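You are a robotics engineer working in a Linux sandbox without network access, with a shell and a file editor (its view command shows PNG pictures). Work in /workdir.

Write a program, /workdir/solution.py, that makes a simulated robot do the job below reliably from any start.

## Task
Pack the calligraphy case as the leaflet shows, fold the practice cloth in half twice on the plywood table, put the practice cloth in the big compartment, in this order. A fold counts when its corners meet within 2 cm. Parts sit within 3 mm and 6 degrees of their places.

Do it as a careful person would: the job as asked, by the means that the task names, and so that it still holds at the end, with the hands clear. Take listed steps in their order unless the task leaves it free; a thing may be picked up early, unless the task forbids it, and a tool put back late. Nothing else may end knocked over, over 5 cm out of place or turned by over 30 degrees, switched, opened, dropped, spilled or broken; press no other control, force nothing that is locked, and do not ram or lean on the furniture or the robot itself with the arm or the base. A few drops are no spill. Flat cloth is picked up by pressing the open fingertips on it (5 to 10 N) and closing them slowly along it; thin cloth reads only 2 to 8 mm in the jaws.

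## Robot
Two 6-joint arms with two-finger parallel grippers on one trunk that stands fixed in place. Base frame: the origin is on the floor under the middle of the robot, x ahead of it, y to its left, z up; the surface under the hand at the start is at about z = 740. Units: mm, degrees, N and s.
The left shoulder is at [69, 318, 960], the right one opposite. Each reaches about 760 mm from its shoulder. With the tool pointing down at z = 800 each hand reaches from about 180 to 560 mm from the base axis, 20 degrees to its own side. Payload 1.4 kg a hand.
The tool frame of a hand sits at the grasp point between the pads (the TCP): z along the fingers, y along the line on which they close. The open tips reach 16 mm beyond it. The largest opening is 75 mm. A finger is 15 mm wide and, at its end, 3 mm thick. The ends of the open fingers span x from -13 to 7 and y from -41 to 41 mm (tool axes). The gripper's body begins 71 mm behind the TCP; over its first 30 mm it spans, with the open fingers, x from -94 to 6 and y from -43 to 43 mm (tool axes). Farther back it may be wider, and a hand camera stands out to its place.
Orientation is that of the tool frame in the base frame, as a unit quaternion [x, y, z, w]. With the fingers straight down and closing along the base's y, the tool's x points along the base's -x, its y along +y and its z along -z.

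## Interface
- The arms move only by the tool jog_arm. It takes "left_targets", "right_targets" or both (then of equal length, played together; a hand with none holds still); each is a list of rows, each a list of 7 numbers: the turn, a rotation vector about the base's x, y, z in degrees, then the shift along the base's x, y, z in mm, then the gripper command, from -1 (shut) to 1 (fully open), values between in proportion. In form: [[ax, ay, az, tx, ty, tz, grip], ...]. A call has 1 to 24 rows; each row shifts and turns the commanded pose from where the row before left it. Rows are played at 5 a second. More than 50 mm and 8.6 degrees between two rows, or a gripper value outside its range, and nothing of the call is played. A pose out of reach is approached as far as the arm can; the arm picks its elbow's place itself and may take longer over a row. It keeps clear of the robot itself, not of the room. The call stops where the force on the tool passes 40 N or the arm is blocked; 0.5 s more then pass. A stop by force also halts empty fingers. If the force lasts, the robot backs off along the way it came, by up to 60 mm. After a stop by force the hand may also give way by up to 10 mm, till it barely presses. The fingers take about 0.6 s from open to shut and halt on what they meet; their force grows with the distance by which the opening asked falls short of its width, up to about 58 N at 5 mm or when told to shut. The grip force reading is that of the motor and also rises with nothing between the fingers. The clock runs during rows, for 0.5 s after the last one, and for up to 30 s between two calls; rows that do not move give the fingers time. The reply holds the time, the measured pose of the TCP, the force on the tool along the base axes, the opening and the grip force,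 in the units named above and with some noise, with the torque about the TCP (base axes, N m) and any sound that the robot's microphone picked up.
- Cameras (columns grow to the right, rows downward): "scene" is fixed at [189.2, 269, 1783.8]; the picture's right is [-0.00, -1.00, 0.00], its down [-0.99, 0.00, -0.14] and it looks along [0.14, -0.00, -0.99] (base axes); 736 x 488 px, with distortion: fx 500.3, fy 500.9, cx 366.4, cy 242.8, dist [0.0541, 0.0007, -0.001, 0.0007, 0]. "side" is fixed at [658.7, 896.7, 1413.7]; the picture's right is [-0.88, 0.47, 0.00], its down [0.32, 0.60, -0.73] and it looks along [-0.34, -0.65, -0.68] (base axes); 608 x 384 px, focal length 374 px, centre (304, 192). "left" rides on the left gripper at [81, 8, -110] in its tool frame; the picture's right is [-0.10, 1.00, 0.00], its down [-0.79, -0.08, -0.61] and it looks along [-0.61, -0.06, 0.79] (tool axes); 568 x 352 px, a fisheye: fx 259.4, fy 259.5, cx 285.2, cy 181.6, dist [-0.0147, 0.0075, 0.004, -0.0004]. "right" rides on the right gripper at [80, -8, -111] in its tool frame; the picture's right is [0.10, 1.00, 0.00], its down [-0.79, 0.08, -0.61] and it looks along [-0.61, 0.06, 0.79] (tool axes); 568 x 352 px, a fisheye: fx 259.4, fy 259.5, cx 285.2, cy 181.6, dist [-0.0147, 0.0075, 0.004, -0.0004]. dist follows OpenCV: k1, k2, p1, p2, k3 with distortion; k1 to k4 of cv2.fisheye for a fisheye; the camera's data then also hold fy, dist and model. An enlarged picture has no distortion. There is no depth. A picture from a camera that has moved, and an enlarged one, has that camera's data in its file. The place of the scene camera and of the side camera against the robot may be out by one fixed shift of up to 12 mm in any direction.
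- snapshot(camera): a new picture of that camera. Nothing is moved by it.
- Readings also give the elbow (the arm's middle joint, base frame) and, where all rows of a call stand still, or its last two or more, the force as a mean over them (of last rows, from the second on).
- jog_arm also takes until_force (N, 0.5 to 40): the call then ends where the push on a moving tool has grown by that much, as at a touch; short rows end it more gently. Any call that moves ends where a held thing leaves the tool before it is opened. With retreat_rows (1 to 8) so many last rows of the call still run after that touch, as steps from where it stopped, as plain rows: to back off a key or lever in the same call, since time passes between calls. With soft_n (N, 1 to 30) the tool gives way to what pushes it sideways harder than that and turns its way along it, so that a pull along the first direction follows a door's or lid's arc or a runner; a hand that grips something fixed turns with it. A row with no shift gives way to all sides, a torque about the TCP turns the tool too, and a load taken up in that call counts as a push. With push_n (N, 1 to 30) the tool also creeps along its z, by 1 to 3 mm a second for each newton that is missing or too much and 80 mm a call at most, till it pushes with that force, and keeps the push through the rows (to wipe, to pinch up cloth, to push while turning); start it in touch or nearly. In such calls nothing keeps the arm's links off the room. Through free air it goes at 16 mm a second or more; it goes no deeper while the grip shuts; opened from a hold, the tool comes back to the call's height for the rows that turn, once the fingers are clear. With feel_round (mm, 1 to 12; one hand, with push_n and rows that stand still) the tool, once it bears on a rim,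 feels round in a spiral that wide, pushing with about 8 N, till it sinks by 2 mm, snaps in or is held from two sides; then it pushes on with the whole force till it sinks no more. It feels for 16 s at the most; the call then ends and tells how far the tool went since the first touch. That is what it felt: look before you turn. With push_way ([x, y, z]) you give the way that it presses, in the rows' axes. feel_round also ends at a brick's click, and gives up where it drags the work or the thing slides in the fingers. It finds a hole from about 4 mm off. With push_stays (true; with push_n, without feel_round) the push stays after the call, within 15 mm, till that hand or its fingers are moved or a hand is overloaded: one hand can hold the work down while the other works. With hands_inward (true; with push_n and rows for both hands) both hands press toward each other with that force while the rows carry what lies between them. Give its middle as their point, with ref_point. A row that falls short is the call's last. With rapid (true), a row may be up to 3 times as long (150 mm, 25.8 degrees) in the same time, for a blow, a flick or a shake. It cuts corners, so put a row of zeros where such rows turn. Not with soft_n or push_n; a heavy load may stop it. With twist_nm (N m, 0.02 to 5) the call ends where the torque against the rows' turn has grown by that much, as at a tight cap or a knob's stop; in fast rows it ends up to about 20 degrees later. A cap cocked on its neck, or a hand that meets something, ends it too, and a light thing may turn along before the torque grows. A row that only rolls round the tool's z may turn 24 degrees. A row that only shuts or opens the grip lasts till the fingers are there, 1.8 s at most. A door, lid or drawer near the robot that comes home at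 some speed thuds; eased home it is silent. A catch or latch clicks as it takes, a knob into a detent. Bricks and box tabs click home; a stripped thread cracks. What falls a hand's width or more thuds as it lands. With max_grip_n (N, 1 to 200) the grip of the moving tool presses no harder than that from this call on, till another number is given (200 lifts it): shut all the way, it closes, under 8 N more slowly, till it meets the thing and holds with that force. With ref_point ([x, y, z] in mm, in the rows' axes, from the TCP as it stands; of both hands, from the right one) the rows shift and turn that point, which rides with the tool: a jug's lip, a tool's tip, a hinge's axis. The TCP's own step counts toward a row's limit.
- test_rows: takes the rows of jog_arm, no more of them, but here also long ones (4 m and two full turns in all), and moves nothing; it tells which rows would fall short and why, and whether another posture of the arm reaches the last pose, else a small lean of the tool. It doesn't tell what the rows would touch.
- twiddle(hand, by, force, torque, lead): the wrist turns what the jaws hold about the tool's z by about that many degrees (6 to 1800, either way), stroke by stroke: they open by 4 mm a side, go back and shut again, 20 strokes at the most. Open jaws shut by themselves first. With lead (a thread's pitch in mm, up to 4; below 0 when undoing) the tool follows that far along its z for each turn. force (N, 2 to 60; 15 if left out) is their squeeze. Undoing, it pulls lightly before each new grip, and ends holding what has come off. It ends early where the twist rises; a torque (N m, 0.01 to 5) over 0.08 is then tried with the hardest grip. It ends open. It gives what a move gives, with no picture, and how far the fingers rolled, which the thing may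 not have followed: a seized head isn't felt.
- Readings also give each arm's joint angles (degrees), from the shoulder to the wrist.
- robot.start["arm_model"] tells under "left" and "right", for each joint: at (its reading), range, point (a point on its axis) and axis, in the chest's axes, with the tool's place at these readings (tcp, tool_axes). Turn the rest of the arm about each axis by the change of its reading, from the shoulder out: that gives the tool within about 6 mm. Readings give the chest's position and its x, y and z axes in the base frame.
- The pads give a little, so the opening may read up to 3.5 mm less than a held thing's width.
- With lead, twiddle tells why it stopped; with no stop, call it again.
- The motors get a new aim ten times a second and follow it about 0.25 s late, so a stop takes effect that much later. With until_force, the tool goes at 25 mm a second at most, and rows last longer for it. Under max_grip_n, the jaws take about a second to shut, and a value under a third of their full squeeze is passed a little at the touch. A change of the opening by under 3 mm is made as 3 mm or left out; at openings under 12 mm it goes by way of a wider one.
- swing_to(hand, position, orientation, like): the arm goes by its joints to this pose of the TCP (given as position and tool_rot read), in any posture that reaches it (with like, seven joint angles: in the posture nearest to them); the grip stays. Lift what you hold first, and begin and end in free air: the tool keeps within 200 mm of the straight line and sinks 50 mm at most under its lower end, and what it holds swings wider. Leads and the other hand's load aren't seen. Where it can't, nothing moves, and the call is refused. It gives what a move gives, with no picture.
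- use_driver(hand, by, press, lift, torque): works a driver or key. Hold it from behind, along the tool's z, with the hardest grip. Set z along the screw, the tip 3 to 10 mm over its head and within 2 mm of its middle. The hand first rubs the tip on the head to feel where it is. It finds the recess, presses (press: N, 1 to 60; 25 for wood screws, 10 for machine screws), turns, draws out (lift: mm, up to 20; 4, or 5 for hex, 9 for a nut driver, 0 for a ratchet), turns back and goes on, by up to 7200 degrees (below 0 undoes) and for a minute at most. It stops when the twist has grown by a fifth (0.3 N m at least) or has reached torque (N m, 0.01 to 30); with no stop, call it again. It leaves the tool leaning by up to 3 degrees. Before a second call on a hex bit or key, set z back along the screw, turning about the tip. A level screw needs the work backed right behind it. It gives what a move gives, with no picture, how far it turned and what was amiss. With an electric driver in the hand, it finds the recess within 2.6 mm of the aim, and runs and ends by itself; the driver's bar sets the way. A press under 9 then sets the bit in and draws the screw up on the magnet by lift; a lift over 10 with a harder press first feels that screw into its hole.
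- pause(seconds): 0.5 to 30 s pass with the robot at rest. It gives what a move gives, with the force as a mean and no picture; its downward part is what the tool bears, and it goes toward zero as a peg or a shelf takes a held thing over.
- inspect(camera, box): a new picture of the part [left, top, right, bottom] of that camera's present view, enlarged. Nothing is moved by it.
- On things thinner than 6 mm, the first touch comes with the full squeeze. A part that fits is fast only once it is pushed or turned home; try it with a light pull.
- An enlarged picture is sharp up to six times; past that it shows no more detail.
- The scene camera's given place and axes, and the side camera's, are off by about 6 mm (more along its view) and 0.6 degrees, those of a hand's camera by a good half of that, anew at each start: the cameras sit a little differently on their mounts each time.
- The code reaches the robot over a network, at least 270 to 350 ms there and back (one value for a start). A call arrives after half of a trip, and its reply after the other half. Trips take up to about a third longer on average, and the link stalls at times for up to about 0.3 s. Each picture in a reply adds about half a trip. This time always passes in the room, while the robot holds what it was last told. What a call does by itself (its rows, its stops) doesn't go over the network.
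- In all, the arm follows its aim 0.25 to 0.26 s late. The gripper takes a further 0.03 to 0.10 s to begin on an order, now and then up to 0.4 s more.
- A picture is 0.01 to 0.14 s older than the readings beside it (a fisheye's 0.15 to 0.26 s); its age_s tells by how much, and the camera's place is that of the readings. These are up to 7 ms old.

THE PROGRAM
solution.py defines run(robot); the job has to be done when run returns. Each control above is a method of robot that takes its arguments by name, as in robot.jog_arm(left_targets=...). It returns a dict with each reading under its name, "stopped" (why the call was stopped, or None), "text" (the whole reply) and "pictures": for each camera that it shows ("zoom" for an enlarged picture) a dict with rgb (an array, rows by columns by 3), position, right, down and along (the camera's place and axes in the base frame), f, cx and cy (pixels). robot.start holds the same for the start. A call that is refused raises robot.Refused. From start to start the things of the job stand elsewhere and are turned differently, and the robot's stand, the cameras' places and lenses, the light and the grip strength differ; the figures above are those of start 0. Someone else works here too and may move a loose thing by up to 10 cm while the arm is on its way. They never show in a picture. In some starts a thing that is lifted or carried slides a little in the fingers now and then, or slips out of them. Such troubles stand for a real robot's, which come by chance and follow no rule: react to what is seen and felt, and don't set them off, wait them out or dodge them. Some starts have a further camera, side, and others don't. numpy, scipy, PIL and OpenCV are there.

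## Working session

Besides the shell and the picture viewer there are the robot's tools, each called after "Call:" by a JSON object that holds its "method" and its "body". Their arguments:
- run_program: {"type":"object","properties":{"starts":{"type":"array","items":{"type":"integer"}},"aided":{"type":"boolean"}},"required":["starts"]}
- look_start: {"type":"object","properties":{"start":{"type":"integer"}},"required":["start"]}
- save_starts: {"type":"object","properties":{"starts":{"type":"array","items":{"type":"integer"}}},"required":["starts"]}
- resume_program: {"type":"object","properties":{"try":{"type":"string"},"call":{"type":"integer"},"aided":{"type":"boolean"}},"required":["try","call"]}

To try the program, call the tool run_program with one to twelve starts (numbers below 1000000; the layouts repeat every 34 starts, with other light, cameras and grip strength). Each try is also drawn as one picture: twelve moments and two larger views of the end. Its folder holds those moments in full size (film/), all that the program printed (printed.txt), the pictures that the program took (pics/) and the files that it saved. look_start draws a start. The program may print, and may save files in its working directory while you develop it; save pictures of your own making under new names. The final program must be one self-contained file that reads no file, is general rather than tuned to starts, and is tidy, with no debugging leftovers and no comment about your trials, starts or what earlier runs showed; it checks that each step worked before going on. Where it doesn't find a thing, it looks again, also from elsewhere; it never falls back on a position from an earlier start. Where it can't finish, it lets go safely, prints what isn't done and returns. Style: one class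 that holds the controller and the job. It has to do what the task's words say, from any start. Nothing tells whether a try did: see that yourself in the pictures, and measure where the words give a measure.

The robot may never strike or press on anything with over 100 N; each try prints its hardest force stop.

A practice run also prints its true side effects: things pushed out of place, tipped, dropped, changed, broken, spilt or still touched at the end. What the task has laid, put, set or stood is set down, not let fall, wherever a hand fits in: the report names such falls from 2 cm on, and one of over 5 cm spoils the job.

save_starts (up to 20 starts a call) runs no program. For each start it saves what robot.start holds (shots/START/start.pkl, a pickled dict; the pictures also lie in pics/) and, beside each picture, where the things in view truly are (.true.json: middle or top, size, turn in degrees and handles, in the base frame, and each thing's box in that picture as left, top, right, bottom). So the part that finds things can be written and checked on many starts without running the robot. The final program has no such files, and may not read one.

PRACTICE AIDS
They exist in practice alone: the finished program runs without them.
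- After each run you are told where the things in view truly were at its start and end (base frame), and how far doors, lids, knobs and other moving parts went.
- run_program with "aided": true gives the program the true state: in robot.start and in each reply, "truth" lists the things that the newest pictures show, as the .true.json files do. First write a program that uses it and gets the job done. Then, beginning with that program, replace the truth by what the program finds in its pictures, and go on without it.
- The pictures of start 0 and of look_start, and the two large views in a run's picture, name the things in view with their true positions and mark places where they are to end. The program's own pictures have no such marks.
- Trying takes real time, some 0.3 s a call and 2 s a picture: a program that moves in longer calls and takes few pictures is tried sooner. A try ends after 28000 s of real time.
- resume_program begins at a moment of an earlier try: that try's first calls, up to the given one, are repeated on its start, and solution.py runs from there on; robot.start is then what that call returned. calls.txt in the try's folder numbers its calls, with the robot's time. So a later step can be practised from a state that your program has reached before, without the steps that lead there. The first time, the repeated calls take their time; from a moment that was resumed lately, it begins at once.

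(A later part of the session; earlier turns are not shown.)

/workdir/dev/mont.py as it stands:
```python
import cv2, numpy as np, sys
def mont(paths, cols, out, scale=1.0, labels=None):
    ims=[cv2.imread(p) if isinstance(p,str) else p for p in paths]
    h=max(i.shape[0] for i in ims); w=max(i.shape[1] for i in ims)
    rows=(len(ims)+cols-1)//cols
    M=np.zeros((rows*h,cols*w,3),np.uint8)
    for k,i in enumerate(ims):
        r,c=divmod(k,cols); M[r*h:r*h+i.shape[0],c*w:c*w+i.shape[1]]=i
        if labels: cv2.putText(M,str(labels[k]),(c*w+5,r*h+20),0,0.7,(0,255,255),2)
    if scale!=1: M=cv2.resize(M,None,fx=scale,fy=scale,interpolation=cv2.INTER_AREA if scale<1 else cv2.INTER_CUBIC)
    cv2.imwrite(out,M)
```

```bash
cd /workdir; sed -n 1,26p dev/lab6.py | tail -20; cat src/40_control.py
```

```text
    def grab(s,tag,A,span,gap,flap,force,frames,rise):
        F=A@shift((flap+gap/2,0,0)); plan=s.duet(np.array([F,F@shift((8,0,25+rise)),*frames]),span)
        if not np.isfinite(plan.cost): raise RuntimeError('no plan '+tag)
        P={h:np.array(p) for h,p in plan.paths.items()}; poses={h:P[h][0] for h in P}
        log('PLAN',tag,round(plan.cost),{h:[(int(heading(-T[:3,0])),int(angle_between(T[:3,2],-UP))) for T in P[h][::3]] for h in SIDE})
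        for h,T in s.apart(poses,80).items(): s.travel(h,T,gap); s.look(h)
        s.move({h:[s.raised(h,T,35),lift(18)@T,lift(8)@T] for h,T in poses.items()},10,learn=True); s.move(poses,4)
        s.rub3(poses,7 if rise else 0,force,0); C=s.c(tag+' shut')
        if rise: s.move({h:lift(rise)@s.tool(h) for h in P},4); opening(s,0,2)
        s.move({h:[lift(2)@s.tool(h),P[h][1]] for h in P},8); U=s.c(tag+' up')
        for h in P: s.shot(tag+'up_'+h,cam=h)
        log('GRAB',tag,(gap,flap,force,rise),[s.arms[h].gap for h in('right','left')],'z',U[:,2].round().tolist())
        return {h:P[h][2:] for h in P}
    def free(s,gap):
        opening(s,gap); poses={h:s.tool(h) for h in SIDE}; clear=s.apart(poses,80); s.move({h:[s.raised(h,T,40),clear[h]] for h,T in poses.items()},12)
    def double(s,tag,A,E,span,h,pin,bottom,x0,base):
        gap,flap,force,rise=pin; lay=h/2+25
        fr=[*at(A,(70,h/2)),*swept(*at(A,(70,h+40)),*at(E,(-55,h+35))),*at(E,(25,h-14),(lay/2+12,h-3-lay/2),(lay,h+8-lay),(.3*h,.4*h),(35,65),(x0-10,34+base),(x0,10+base))]
        P=s.grab(tag,A,span,gap,flap,force,fr,rise)
        s.move({k:P[k][:-7] for k in P},20); s.robot.pause(seconds=1); G=s.c(tag+' hang'); t=s.tips(); s.shot(tag+'hang',t.mean(0)-120*UP,600,'side')
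class Job:
    """The controller of the robot and the job that it does."""

    def __init__(self, robot):
        self.robot = robot
        self.random = np.random.default_rng(0)
        self.arms = {hand: self.new_arm(hand) for hand in SIDE}
        self.overhead = Record(pose=camera_pose(robot.start['pictures']['scene']))
        self.whites = {}
        self.case, self.board, self.rails, self.leaflet = (
            Record(shape=shape, pose=None) for shape in (CASE, BOARD, RAILS, LEAFLET))
        self.trunk = Record(shape=TRUNK, pose=np.eye(4))
        self.table = None
        self.parts = make_parts()

    # ---------------------------------------------------------------------------------------- arms

    def new_arm(self, hand):
        start = self.robot.start
        pose = self.read_pose(start, hand)
        mount = inverse(pose) @ camera_pose(start['pictures'][hand])
        return Record(command=pose, q=backward(hand, pose), slack=np.zeros(6), grip=1.0,
                      gap=start[hand + '_finger_gap'], errors=ERROR_MEAN.copy(),
                      doubt=np.diag(ERROR_SPREAD ** 2), leads=LEADS.copy(), given_mount=mount,
                      mount=mount, held=None, hold=None, astray=False)

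    @staticmethod
    def read_pose(reply, hand):
        T = shift(reply[hand + '_position'])
        T[:3, :3] = Rotation.from_quat(reply[hand + '_tool_rot']).as_matrix()
        return T

    def links(self, hand, errors=None):
        """The true angles of an arm's links."""
        arm = self.arms[hand]
        errors = arm.errors if errors is None else errors
        return arm.q + joint_errors(hand, arm.q, errors) + errors[LASH] * arm.slack

    def tool(self, hand):
        return true_pose(hand, self.links(hand), self.arms[hand].errors)

    def readings_for(self, hand, links):
        errors = self.arms[hand].errors
        return links - joint_errors(hand, links - joint_errors(hand, links, errors), errors)

    def reach_margin(self, hand, T):
        """Degrees left to the nearest joint limit at these tool poses; negative out of reach."""
        errors = self.arms[hand].errors
        q = true_links(hand, T, errors) - errors[OFFSET]
        return np.nan_to_num(np.minimum(q - JOINT_LOW, JOINT_HIGH - q).min(-1), nan=-90.0)

    def note(self, reply):
        """Take over the readings of a reply. The local calibration fades with the way gone."""
        for hand, arm in self.arms.items():
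            q = backward(hand, self.read_pose(reply, hand))
            gone = q - arm.q
            arm.q, arm.gap = q, reply[hand + '_finger_gap']
            kept = np.ones(36)
            kept[LOCAL] = np.exp(-norm(gone) / 50 - min(norm(gone), 1) / 12)
            arm.errors = arm.errors * kept
            arm.doubt = arm.doubt * np.outer(kept, kept) + np.diag((1 - kept ** 2) * ERROR_SPREAD ** 2)
        return reply

    def swing(self, hand, T):
        """Go through free air to a pose as it is read; this also fixes the commanded pose."""
        arm = self.arms[hand]
        before = arm.q
        self.note(self.robot.swing_to(hand=hand, position=origin(T).tolist(),
                                      orientation=Rotation.from_matrix(T[:3, :3]).as_quat().tolist()))
        arm.command, arm.astray = T, False
        arm.slack = np.clip(arm.slack + (arm.q - before) / 0.25, -1, 1)

    @staticmethod
    def rows(start, poses, grip):
        before = np.concatenate([start[None], poses[:-1]])
        return np.c_[untwist(poses @ inverse(before))[:, :3], origin(poses) - origin(before),
                     np.broadcast_to(grip, len(poses))]

    def send(self, commands, grips=None, **options):
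        """Play commanded poses, a row each, for one hand or both. False if they fell short.

        A stop makes the measured poses the commanded ones, for both arms.
        """
        rows = {hand: self.rows(self.arms[hand].command, poses, (grips or {}).get(hand, self.arms[hand].grip))
                for hand, poses in commands.items()}
        count = len(next(iter(commands.values())))
        for part in np.array_split(np.arange(count), -(-count // 24)):
            reply = self.note(self.robot.jog_arm(
                **{hand + '_targets': rows[hand][part].tolist() for hand in rows}, **options))
            short = 'out of reach' in reply['text']
            for hand, arm in self.arms.items():
                if hand in rows:
                    arm.command, arm.grip = commands[hand][part[-1]], float(rows[hand][part[-1], 6])
                    arm.astray |= short or 'push_n' in options
                if reply['stopped'] or short and hand in rows:
                    arm.command = forward(hand, arm.q)
            if reply['stopped'] or short:
                return False
        return True

    def allowed(self, hand, T):
        """Whether the robot would let the tool go to a pose; it keeps well clear of its own body."""
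        arm = self.arms[hand]
        aim = self.readings_for(hand, true_links(hand, shift((-4, 0, 0)) @ T, arm.errors))
        if np.isnan(aim).any():
            return True
        poses = forward(hand, np.linspace(backward(hand, arm.command), aim, 7)[1:])
        reply = self.robot.test_rows(**{hand + '_targets': self.rows(arm.command, poses, arm.grip).tolist()})
        return "robot's body" not in reply['text']

    def move(self, paths, pace=30.0, grips=None, learn=False):
        """Take one hand or both through true tool poses, by at most pace mm a row.

        Each joint's command leads it by its friction and by what the load makes it sag, so that it
        arrives where it should. Slow moves through free air can teach the leads.
        """
        ways, counts = {}, 1
        for hand, path in paths.items():
            way = true_links(hand, np.reshape(path, (-1, 4, 4)), self.arms[hand].errors)
            if self.reach_margin(hand, np.reshape(path, (-1, 4, 4))).min() < -2.5:
                raise RuntimeError(f'a pose is out of the {hand} arm\'s reach')
            ways[hand] = way = np.vstack([self.links(hand), way])
            poses = forward(hand, way)
            steps = untwist(inverse(poses[:-1]) @ poses[1:])
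            need = np.max([norm(steps[:, 3:]), 5 * norm(steps[:, :3]),
                           4 * np.abs(np.diff(way, axis=0)).max(1)], 0)
            counts = np.maximum(counts, np.ceil(need / pace).astype(int))
        aims = {}
        for hand, way in ways.items():
            arm = self.arms[hand]
            links = np.vstack([np.linspace(a, b, n + 1)[1:] for a, b, n in zip(way, way[1:], counts)])
            sense, offsets = np.zeros(6), []
            for leg in np.diff(way, axis=0):
                sense = np.where(np.abs(leg) > 0.04, np.sign(leg), sense)
                arm.slack = np.where(sense == 0, arm.slack, sense)
                lead = (arm.leads[0] * (1 - sense) + arm.leads[1] * (1 + sense)) / 2
                offsets.append(lead - arm.errors[LASH] * arm.slack)
            aim = self.readings_for(hand, links) + np.repeat(offsets, counts, 0)
            if arm.held:
                torque = arm.held.mass * 9.81 * levers(hand, links, origin(arm.hold)) / 1000
                aim += np.degrees(torque / STIFFNESS)
            aim = np.clip(aim, JOINT_LOW + 0.3, JOINT_HIGH - 0.3)
            aims[hand] = np.vstack([backward(hand, arm.command), aim, aim[-1]])
        done = self.send(self.within_row_limits(aims), grips)
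        for hand, way in ways.items():
            leg, short = way[-1] - way[-2], np.clip(way[-1] - self.links(hand), -0.6, 0.6)
            if done and learn:
                leads = self.arms[hand].leads + 0.35 * short * np.array([leg < -0.3, leg > 0.3])
                self.arms[hand].leads = LEADS * np.clip(leads / LEADS, 0.5, 1.7)
        return done

    @staticmethod
    def within_row_limits(aims):
        """Commanded poses along joint angles, with every step that is too long for a row halved."""
        while True:
            poses = {hand: forward(hand, q) for hand, q in aims.items()}
            steps = np.array([untwist(inverse(T[:-1]) @ T[1:]) for T in poses.values()])
            long = np.flatnonzero(((norm(steps[..., :3]) > 8.4) | (norm(steps[..., 3:]) > 49)).any(0))
            if not len(long):
                return {hand: T[1:] for hand, T in poses.items()}
            aims = {hand: np.insert(q, long + 1, (q[long] + q[long + 1]) / 2, 0)
                    for hand, q in aims.items()}

    def set_gap(self, hand, gap, rows=1, **options):
        """Open or shut the fingers to a gap, over so many rows, with the arm at rest."""
        arm = self.arms[hand]
        grips = np.linspace(arm.grip, np.clip(gap / 37.5 - 1, -1, 1), rows + 1)[1:]
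        return self.send({hand: np.repeat(arm.command[None], rows, 0)}, {hand: grips}, **options)

    def bodies(self, but=None):
        """The things whose places are known."""
        things = [self.case, self.board, self.rails, *self.parts]
        return [thing for thing in things if thing.pose is not None and thing is not but]

    def obstacles(self, but=None):
        return widened(height_field([*self.bodies(but), self.leaflet, self.trunk]), 2)

    def raised(self, hand, T, height):
        """The pose that much higher, and tilted or drawn inward where the arm needs that."""
        bearing = turn(Z, heading(origin(T) - shoulder(hand)))
        lean, inward = grid(np.arange(-30, 61, 2), (0, 0.3, 0.6))
        poses = (shift(origin(T)) @ bearing @ shift(height * np.c_[-inward, 0 * lean, 1 + 0 * lean])
                 @ turn(Y, -lean) @ inverse(bearing) @ shift(-origin(T)) @ T)
        cost = np.abs(lean) + 60 * inward - 100 * np.minimum(self.reach_margin(hand, poses), 2.5)
        return poses[cost.argmin()]

    def route(self, hand, T):
        """The lowest and straightest way to a pose that keeps the hand and its load clear."""
        arm, here = self.arms[hand], self.tool(hand)
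        field = self.obstacles(arm.held)
        points = hand_points(arm.gap, 75 - arm.gap)[0]
        if arm.held:
            points = np.vstack([points, apply(arm.hold, arm.held.skin[:300])])
        best = (-np.inf, None)
        for rise, inward in sorted(zip(*grid(np.arange(0, 200, 10), (0, 50, 100, 150))), key=sum):
            level = min(here[2, 3], T[2, 3]) + rise
            path = [self.raised(hand, E, level - E[2, 3]) if level > E[2, 3] else E for E in (here, T)]
            if inward:
                middle = true_pose(hand, true_links(hand, np.array(path), arm.errors).mean(0), arm.errors)
                path.insert(1, shift(inward * unit((shoulder(hand) - origin(middle)) * (1, 1, 0))) @ middle)
            if self.reach_margin(hand, np.array(path)).min() > -2:
                links = true_links(hand, np.array(path), arm.errors)
                way = np.linspace(links[:-1], links[1:], 24).reshape(-1, 6)
                room = headroom(field, apply(true_pose(hand, way, arm.errors), points)).min()
                if room > best[0] + 3 or room > 16:
                    best = room, path
                if room > 16:
                    break
        return [*(best[1] or []), T]

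    def travel(self, hand, T, gap=None):
        """Go to a pose through free air. If the command has gone astray, fix it on arrival."""
        arm = self.arms[hand]
        grips = None if gap is None else {hand: min(gap / 37.5 - 1, 1)}
        done = self.move({hand: self.route(hand, T)}, 24 if arm.held else 36, grips)
        if done and (arm.astray or norm(origin(self.tool(hand) - T)) > 9):
            with suppress(self.robot.Refused):
                self.swing(hand, forward(hand, arm.q))
        return done

    def park(self, hand, bearing=PARKED[0]):
        """Take an arm out of the way, to its own side."""
        q = np.r_[SIDE[hand] * bearing, PARKED[1:]]
        arm = self.arms[hand]
        if np.abs(arm.q - q)[1:4].max() > 8 or SIDE[hand] * arm.q[0] < bearing - 8:
            self.travel(hand, true_pose(hand, q, arm.errors))

    # ------------------------------------------------------------------------------------- cameras

    def white(self, camera, picture):
        if camera not in self.whites:
            self.whites[camera] = white_point(picture['rgb'])
        return self.whites[camera]

    def scene_view(self, centre=None, width=None):
        """A picture from above: all of it, or enlarged so that it spans width mm about a point."""
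        if centre is None:
            picture = self.robot.snapshot(camera='scene')['pictures']['scene']
            return make_view(picture, self.overhead, white=self.white('scene', picture))
        lens = self.robot.start['pictures']['scene']
        size = np.array(lens['rgb'].shape[1::-1], float)
        seen = apply(inverse(self.overhead.pose), centre)
        box = size * np.clip(width * lens['f'] / seen[2] / size[0], 1 / 6, 1)
        corner = np.clip(pixels(lens, seen) - box / 2, 0, size - box)
        reply = self.robot.inspect(camera='scene', box=np.r_[corner, corner + box].astype(int).tolist())
        picture = reply['pictures']['zoom']
        given = inverse(camera_pose(lens)) @ camera_pose(picture)
        return make_view(picture, self.overhead, given, self.whites['scene'])

    def hand_view(self, hand):
        """A picture from a hand at rest, on a carrier that stands for the tool."""
        arm = self.arms[hand]
        for _ in range(4):
            picture = self.robot.snapshot(camera=hand)['pictures'][hand]
            pose = camera_pose(picture) @ inverse(arm.given_mount)
            crept = norm(origin(pose) - origin(forward(hand, arm.q)))
            arm.q = backward(hand, pose)
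            if crept < 1.0:
                break
        return make_view(picture, Record(pose=self.tool(hand)), arm.mount, self.white(hand, picture),
                         [gripper_blocker(arm.gap)])

    def tool_doubt(self, hand):
        """How the tool's pose varies with the arm's errors, and the covariance that results."""
        arm = self.arms[hand]
        back = inverse(self.tool(hand))
        varied = [true_pose(hand, self.links(hand, e), e) for e in arm.errors + 0.01 * np.eye(36)]
        slope = untwist(back @ np.array(varied)).T / 0.01
        return slope, slope @ arm.doubt @ slope.T + np.diag([0.02] * 3 + [0.05] * 3) ** 2

    def localise(self, hand, view, landmarks, others=()):
        """Find the tool's pose from the landmarks in its picture and calibrate the arm with it."""
        arm, tool = self.arms[hand], view.carrier
        slope, doubt = self.tool_doubt(hand)
        expected, best = tool.pose, None
        spread = np.sqrt(np.diag(doubt))
        blur = view.picture['f'] * (np.radians(spread[:3].max()) + spread[3:].max() / 250)
        span = float(np.clip(2 * blur, 4, 30))
        for attempt in range(16 if span > 10 else 4):
            scatter = self.random.multivariate_normal(np.zeros(6), doubt) * min(attempt, 2) * 0.6
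            tool.pose = expected @ twist(scatter)
            if span > 10 or attempt:
                u, v = np.degrees(best_slide(view, landmarks, max(span, 10), others) / view.picture['f'])
                tool.pose = tool.pose @ view.mount @ twist([v, -u, 0, 0, 0, 0]) @ inverse(view.mount)
            reaches = [r for r in (10, 7, 5) if r < span or attempt] + [4, 3, 2]
            fit = align([view], landmarks, [unknown(tool, doubt, expected)], reaches, others, 6)
            fit.met, fit.pose = fit.share @ fit.count / max(fit.count.sum(), 1), tool.pose
            if best is None or fit.met > best.met:
                best = fit
            if best.met > 0.75:
                break
        found = best.met > 0.6 and best.count.sum() > 40
        if found:
            gain = arm.doubt @ slope.T
            weight = best.information @ np.linalg.inv(np.eye(6) + doubt @ best.information)
            arm.errors = arm.errors + gain @ np.linalg.solve(doubt, untwist(inverse(expected) @ best.pose))
            left = arm.doubt - gain @ weight @ gain.T
            arm.doubt = (left + left.T) / 2
        tool.pose = self.tool(hand)
        return found

    def find_mount(self, hand, picture):
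        """Fit the camera's place on the hand to the outline of the fingers."""
        arm = self.arms[hand]
        fingers = Record(shape=finger_outline(arm.gap), pose=np.eye(4))
        camera = Record(pose=None)
        view, best = make_view(picture, camera), (0, arm.mount)
        for depth in (0, 3, -3):
            camera.pose = arm.given_mount @ lift(depth)
            slide = best_slide(view, [fingers], 16, spacing=3) * 115 / picture['f']
            camera.pose = camera.pose @ shift([*-slide, 0])
            prior = unknown(camera, [0.3] * 3 + [3] * 3, arm.given_mount)
            fit = align([view], [fingers], [prior], [6, 4, 3, 2, 2], spacing=2)
            best = max(best, (fit.share[0], camera.pose), key=lambda pair: pair[0])
        arm.mount = best[1]
        return best[0]

    # --------------------------------------------------------------------------- case, board, arms

    def find_furniture(self):
        """Locate the case and the board; their known sizes also set the scene camera right."""
        flat = [1e-3, 1e-3, 3, 20, 20, 1e-3]
        given = self.overhead.pose
        for _ in range(3):
            whole = self.scene_view()
            self.case.pose = find_slab(whole, 240, 366, 24, lambda rgb: tints(rgb)[..., 0])
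            self.board.pose = find_slab(whole, 330, 240, BOARD_TOP, lambda rgb: tints(rgb) @ (-1, 1, 0))
            bodies = [self.case, self.board]
            unknowns = [unknown(body, flat) for body in bodies]
            unknowns.append(unknown(self.overhead, [0.5, 0.5, 0.4, 4, 4, 8], given))
            align([whole], bodies, unknowns, [4, 3, 2, 2], spacing=3)
            views = [self.scene_view(origin(body.pose), 600) for body in bodies]
            fit = align(views, bodies, unknowns, [4, 3, 2, 2], spacing=3)
            if fit.share.min() > 0.55:
                self.rails.pose = self.board.pose
                self.leaflet.pose = find_leaflet(whole, self.case)
                self.table = find_table(whole, bodies)
                return whole
        raise RuntimeError('the case or the parts board was not found')

    def landmarks(self):
        return [self.case, self.board]

    def gaze(self, hand, target, height, swivel=0.0, tilt=10.0):
        """A tool pose at a height over the table, with the camera looking toward the target."""
        yaw = heading(target - shoulder(hand))
        for back in range(0, 400, 20):
            place = apply(turn(Z, yaw), (-back, 0, 0)) + (*target[:2], TABLE + height)
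            T = hand_pose(place, yaw + swivel, tilt)
            if self.reach_margin(hand, T) > 4:
                break
        return T

    def calibrate(self, hand):
        """Show the case to an arm's camera from several poses, then the board to the left one."""
        side, case, board = SIDE[hand], self.case.pose, self.board.pose
        stops = [(apply(case, (-40, 60 * side, 0)), 190, 0, 10),
                 (apply(case, (-60, 40 + 90 * side, 0)), 140, 40 * side, 25),
                 (apply(case, (-30, 70 + 130 * side, 0)), 130, -30 * side, 0)]
        if hand == 'left':
            stops += [(apply(board, (-30, -60, 0)), 190, 0, 10), (apply(board, (0, 0, 0)), 160, 40, 25)]
        found = 0
        for number, stop in enumerate(stops):
            self.swing(hand, self.gaze(hand, *stop))
            self.note(self.robot.pause(seconds=1.0))
            view = self.hand_view(hand)
            if not number:
                self.find_mount(hand, view.picture)
                view.mount = self.arms[hand].mount
            found += self.localise(hand, view, self.landmarks(), self.bodies())
        if found < 2:
            raise RuntimeError(f'the {hand} camera does not recognise the case')
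```

```bash
cd /workdir; ls runs/033_start3 | tr '\n' ' '; for s in 3 37 71 105 139 173; do echo "== $s"; grep '##' runs/033_start$s/log.txt | cut -c16- | grep -v "^## steep \[" | cut -c1-210; done; cat dev/m.py
```

```text
calls.pkl calls.txt ck_130_f2.pkl ck_165_c1.pkl ck_201_c2.pkl ck_70_f1.pkl film film.png log.txt pics printed.txt solution.py x00_f1shut_left.png x01_f1shut_right.png x02_f1down_left.png x03_f1down_right.png x04_f1.png x05_f2open_left.png x06_f2open_right.png x07_f2shut_left.png x08_f2shut_right.png x09_f2down_left.png x10_f2down_right.png x11_f2down_left.png x12_f2down_right.png x13_f2down_left.png x14_f2down_right.png x15_f2down_left.png x16_f2down_right.png x17_f2.png x18_c1open_left.png x19_c1open_right.png x20_c1down_left.png x21_c1down_right.png x22_c1.png x23_c2open_left.png x24_c2open_right.png x25_c2down_left.png x26_c2down_right.png x27_c2.png == 3
f1 pinch (50, 10) open [49.9, 50.1] gaps L,R [2.3, 2.3] x R,L before [-0.6 -0.2] after [-4.   0.9] span 238
f1 hang [138,129,175,163] [[8,-4],[13,-5]] lean {'l': '[30,10,20]', 'r': '[-40,-20,-10]'}
steep [-15,-29] y0 [[-4,1],[-5,2]] edge [3,-20,-25,-1]
f1 free [[-5,1],[-6,2]]
edges -10.5 9.8 size [180. 279.] out 0
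f2 pinch (50, 10) open [50.3, 50.3] gaps L,R [3.0, 2.1] x R,L before [1.5 0.5] after [-1.4 -0.4] span 140
f2 hang [110,120,123,117] [[2,-14],[-42,9],[-41,-10]] lean {'l': '[36,31,23]', 'r': '[34,30,21]'}
even D12 E60 {} [[-4,-15],[-5,-2],[-15,-21]] edge [-3,8,-2,-7]
even D0 E60 {} [[-6,-17],[-9,-4],[-23,-26]] edge [-5,12,-2,-11]
even D22 E60 {} [[-5,-17],[-7,-2],[-15,-24]] edge [-5,5,-3,-10]
even D6 E60 {} [[-6,-17],[-8,-2],[-20,-25]] edge [-4,10,-2,-10]
f2 free [[-5,-17],[-8,-2],[-20,-25]]
c1 gaps [2.0, 1.8] size [142. 178.] a 124
c1 hang [116,134,128,130] [[12,-20],[-4,13],[-22,-18]] lean {'l': '[27,27,21]', 'r': '[27,27,21]'}
even D6 E30 {} [[-10,-20],[-9,8],[-23,-18]] edge [1,14,-1,-9]
c1 free [[-12,-18],[-8,8],[-22,-18]]
c2 gaps [1.6, 1.8] size [151. 176.] a 133
c2 hang [116,155,130,132] [[3,-23],[4,16],[-37,-43]] lean {'l': '[27,27,21]', 'r': '[27,27,21]'}
even D6 E30 {} [[-16,-23],[-3,15],[-13,-34]] edge [13,10,0,-3]
c2 free [[-16,-22],[-2,15],[-13,-34]]
== 37
f1 pinch (50, 10) open [49.9, 49.9] gaps L,R [2.2, 2.2] x R,L before [ 0.2 -1.2] after [-1.5 -1.5] span 239
f1 hang [134,128,175,168] [[7,1],[15,1]] lean {'l': '[10,0,20]', 'r': '[-50,-19,-10]'}
steep [-15,-29] y0 [[-3,7],[-8,7]] edge [-9,-20,-29,-12]
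f1 free [[-3,7],[-8,7]]
edges -11.5 8.3 size [178. 283.] out 4
f2 pinch (50, 10) open [50.4, 50.2] gaps L,R [2.9, 1.9] x R,L before [1.3 2.2] after [-1.   1.1] span 143
f2 hang [103,137,155,91] [[4,-9],[-13,-14],[-19,-9]] lean {'l': '[9,0,0]', 'r': '[8,0,0]'}
steep [0,0] y0 [[17,-3],[48,-27],[25,-14]] edge [5,-3,-26,22]
steep [-20,-20] y0 [[19,-3],[40,-24],[9,-12]] edge [-14,-4,-35,5]
steep [-30,-30] y0 [[19,-1],[28,-24],[-8,-12]] edge [-24,3,-33,-5]
f2 free [[19,-1],[28,-24],[-8,-12]]
c1 gaps [0.0, 1.8] size [147. 179.] a 129
c1 hang [152,153,153,152] [[-10,6],[7,-8],[-13,-63]] lean {'l': '[27,27,21]', 'r': '[27,27,21]'}
even D6 E30 {} [[0,15],[6,-11],[-28,-56]] edge [-11,17,-17,-11]
c1 free [[0,16],[7,-11],[-29,-58]]
c2 no plan
== 71
f1 pinch (50, 10) open [49.9, 49.9] gaps L,R [2.3, 2.3] x R,L before [1.1 0.9] after [ 0.1 -2.1] span 238
f1 hang [133,127,174,166] [[4,1],[31,-1]] lean {'l': '[10,0,20]', 'r': '[-50,-19,-10]'}
steep [-15,-29] y0 [[-3,8],[-3,8]] edge [-1,-21,-25,-5]
f1 free [[-2,7],[-4,6]]
edges -11.5 5.800000000000001 size [177. 282.] out 0
f2 pinch (70, 10) open [70.2, 70.2] gaps L,R [3.2, 2.9] x R,L before [ 4.3 -0.7] after [ 2.7 -0.8] span 141
f2 hang [100,114,114,88] [[3,-18],[-39,12],[-40,-6]] lean {'l': '[9,0,0]', 'r': '[8,0,0]'}
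steep [0,0] y0 [[17,-3],[-7,-16],[-116,-2]] edge [-2,131,22,15]
steep [49,49] y0 [[15,0],[21,-2],[1,-13]] edge [47,61,41,62]
f2 free [[15,1],[21,-2],[1,-13]]
c1 no plan
c2 no plan
== 105
f1 pinch (50, 10) open [50.0, 50.0] gaps L,R [2.4, 2.4] x R,L before [ 1.7 -0.1] after [-0.2 -0.4] span 238
f1 hang [136,129,172,169] [[16,4],[11,3]] lean {'l': '[20,10,20]', 'r': '[-40,-20,-10]'}
steep [-15,-29] y0 [[4,7],[1,6]] edge [-6,-20,-19,-2]
f1 free [[4,7],[1,6]]
edges -7.5 3.8000000000000007 size [175. 282.] out 4
f2 pinch (70, 10) open [70.3, 70.3] gaps L,R [2.8, 3.1] x R,L before [0.5 1.7] after [1.3 0.7] span 148
f2 hang [98,102,120,106] [[13,3],[-15,-14],[-15,3]] lean {'l': '[36,31,23]', 'r': '[34,30,21]'}
even D12 E60 {} [[-4,7],[-27,-23],[-27,-8]] edge [6,29,29,2]
even D0 E60 {} [[3,2],[-22,-15],[-14,-3]] edge [11,28,36,14]
even D22 E60 {} [[1,-3],[-28,-29],[-24,-18]] edge [3,28,32,4]
even D6 E60 {} [[1,0],[-24,-13],[-26,4]] edge [6,33,31,7]
f2 free [[2,0],[-23,-15],[-25,2]]
c1 gaps [3.5, 3.5] size [126. 170.] a 108
c1 hang [98,91,116,112] [[-1,12],[-11,9],[-28,32]] lean {'l': '[29,29,23]', 'r': '[33,33,12]'}
even D6 E30 {} [[-9,15],[-22,9],[-31,35]] edge [1,24,14,-8]
c1 free [[-9,15],[-24,9],[-30,34]]
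c2 gaps [0.0, 3.1] size [152. 187.] a 134
c2 hang [156,156,156,153] [[-7,11],[-15,9],[-24,7]] lean {'l': '[26,26,20]', 'r': '[30,30,23]'}
even D6 E30 {} [[-9,13],[-8,14],[-19,19]] edge [-1,9,-2,-10]
c2 free [[-10,13],[-8,14],[-20,19]]
== 139
f1 pinch (50, 10) open [50.2, 50.2] gaps L,R [2.3, 2.3] x R,L before [ 1.  -0.1] after [-0.8  1.3] span 239
f1 hang [136,127,175,168] [[4,-1],[16,-1]] lean {'l': '[10,10,20]', 'r': '[-50,-20,-10]'}
steep [-15,-29] y0 [[-31,2],[-6,6]] edge [24,-19,-25,-7]
steep [-28,-30] y0 [[13,2],[-12,1]] edge [-22,-13,-26,-9]
steep [-21,-35] y0 [[3,5],[-3,7]] edge [-14,-26,-29,-11]
f1 free [[3,6],[-3,6]]
edges -8.5 3.3000000000000007 size [174. 280.] out 2
f2 pinch (50, 10) open [50.2, 50.2] gaps L,R [5.3, 1.9] x R,L before [0.8 1.1] after [-5.2  1.3] span 146
f2 hang [114,121,126,123] [[2,2],[-14,-2],[-29,-10]] lean {'l': '[36,31,23]', 'r': '[34,30,21]'}
even D12 E60 {} [[-6,1],[-1,-6],[-19,-6]] edge [-7,6,-12,-13]
even D0 E60 {} [[-7,5],[-2,-4],[-26,-3]] edge [-6,13,-11,-13]
even D22 E60 {} [[-9,8],[-5,-1],[-22,-2]] edge [-7,6,-11,-16]
even D6 E60 {} [[-7,8],[-4,3],[-22,1]] edge [-9,6,-12,-16]
f2 free [[-7,8],[-4,2],[-22,1]]
c1 gaps [3.4, 2.3] size [142. 177.] a 124
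c1 hang [114,118,127,126] [[2,8],[-1,-1],[-7,-2]] lean {'l': '[27,27,21]', 'r': '[27,27,21]'}
even D6 E30 {} [[-9,9],[-2,-7],[-22,-3]] edge [-4,9,-11,-13]
c1 free [[-9,9],[-3,-7],[-23,-4]]
c2 gaps [3.4, 2.7] size [145. 183.] a 127
c2 hang [111,113,125,123] [[1,13],[0,-2],[-5,2]] lean {'l': '[29,29,23]', 'r': '[27,27,21]'}
even D6 E30 {} [[-7,9],[-1,-5],[-20,0]] edge [4,17,-2,-3]
c2 free [[-7,9],[-1,-5],[-20,0]]
== 173
f1 pinch (50, 10) open [50.1, 50.1] gaps L,R [2.4, 2.4] x R,L before [0.7 1.2] after [-1.5  1.4] span 238
f1 hang [135,129,174,168] [[19,2],[12,2]] lean {'l': '[20,0,20]', 'r': '[-40,-19,-10]'}
steep [-15,-29] y0 [[6,4],[-2,3]] edge [-14,-22,-25,-7]
steep [-11,-29] y0 [[0,6],[-7,5]] edge [-8,-20,-27,-8]
f1 free [[0,6],[-7,4]]
edges -9.5 7.300000000000001 size [177. 282.] out -3
f2 pinch (60, 10) open [60.3, 60.3] gaps L,R [2.7, 2.4] x R,L before [1.4 0.3] after [-2.9 -2.4] span 138
f2 hang [109,130,141,110] [[4,-9],[-22,5],[-45,-7]] lean {'l': '[0,0,0]', 'r': '[18,0,0]'}
steep [0,0] y0 [[3,0],[21,-6],[-6,-9]] edge [3,12,-15,6]
steep [-4,-4] y0 [[5,5],[25,6],[3,-1]] edge [-1,1,-21,4]
steep [-12,-12] y0 [[8,2],[26,7],[-1,1]] edge [-10,-1,-28,-2]
steep [-18,-18] y0 [[10,1],[27,8],[1,-1]] edge [-9,0,-26,1]
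f2 free [[10,3],[28,8],[2,-1]]
c1 gaps [3.0, 2.4] size [148. 174.] a 130
c1 hang [96,128,147,111] [[2,13],[-13,0],[-25,-4]] lean {'l': '[27,27,21]', 'r': '[27,27,21]'}
even D6 E30 {} [[-10,14],[33,-3],[9,-4]] edge [34,15,-9,24]
c1 free [[-8,13],[34,-4],[9,-5]]
c2 gaps [1.5, 2.1] size [158. 183.] a 140
c2 hang [115,153,153,119] [[2,8],[-7,3],[-9,-21]] lean {'l': '[27,27,21]', 'r': '[29,29,23]'}
even D6 E30 {} [[1,7],[30,-1],[29,-13]] edge [20,-8,-9,21]
c2 free [[1,7],[30,-1],[29,-13]]
import sys,glob,os; sys.path.insert(0,'/workdir/dev')
from mont import mont
fs=[f for a in sys.argv[3:] for f in sorted(glob.glob(a))]
mont(fs,int(sys.argv[1]),'/workdir/view/a.png',float(sys.argv[2]),[os.path.basename(f)[:-4] for f in fs])
```

```bash
cd /workdir; python dev/m.py 4 0.8 runs/033_start3/x0[4-9]*.png runs/033_start3/x10*.png runs/033_start3/x17*.png runs/033_start139/x08*.png runs/033_start139/x09*.png runs/033_start139/x1[0-4]*.png runs/033_start139/x21*.png; ls runs/033_start139 | tr '\n' ' '
```

```text
calls.pkl calls.txt ck_147_f2.pkl ck_182_c1.pkl ck_217_c2.pkl ck_88_f1.pkl film film.png log.txt pics printed.txt solution.py x00_f1shut_left.png x01_f1shut_right.png x02_f1down_left.png x03_f1down_right.png x04_f1down_left.png x05_f1down_right.png x06_f1down_left.png x07_f1down_right.png x08_f1.png x09_f2open_left.png x10_f2open_right.png x11_f2shut_left.png x12_f2shut_right.png x13_f2down_left.png x14_f2down_right.png x15_f2down_left.png x16_f2down_right.png x17_f2down_left.png x18_f2down_right.png x19_f2down_left.png x20_f2down_right.png x21_f2.png x22_c1open_left.png x23_c1open_right.png x24_c1down_left.png x25_c1down_right.png x26_c1.png x27_c2open_left.png x28_c2open_right.png x29_c2down_left.png x30_c2down_right.png x31_c2.png 
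```

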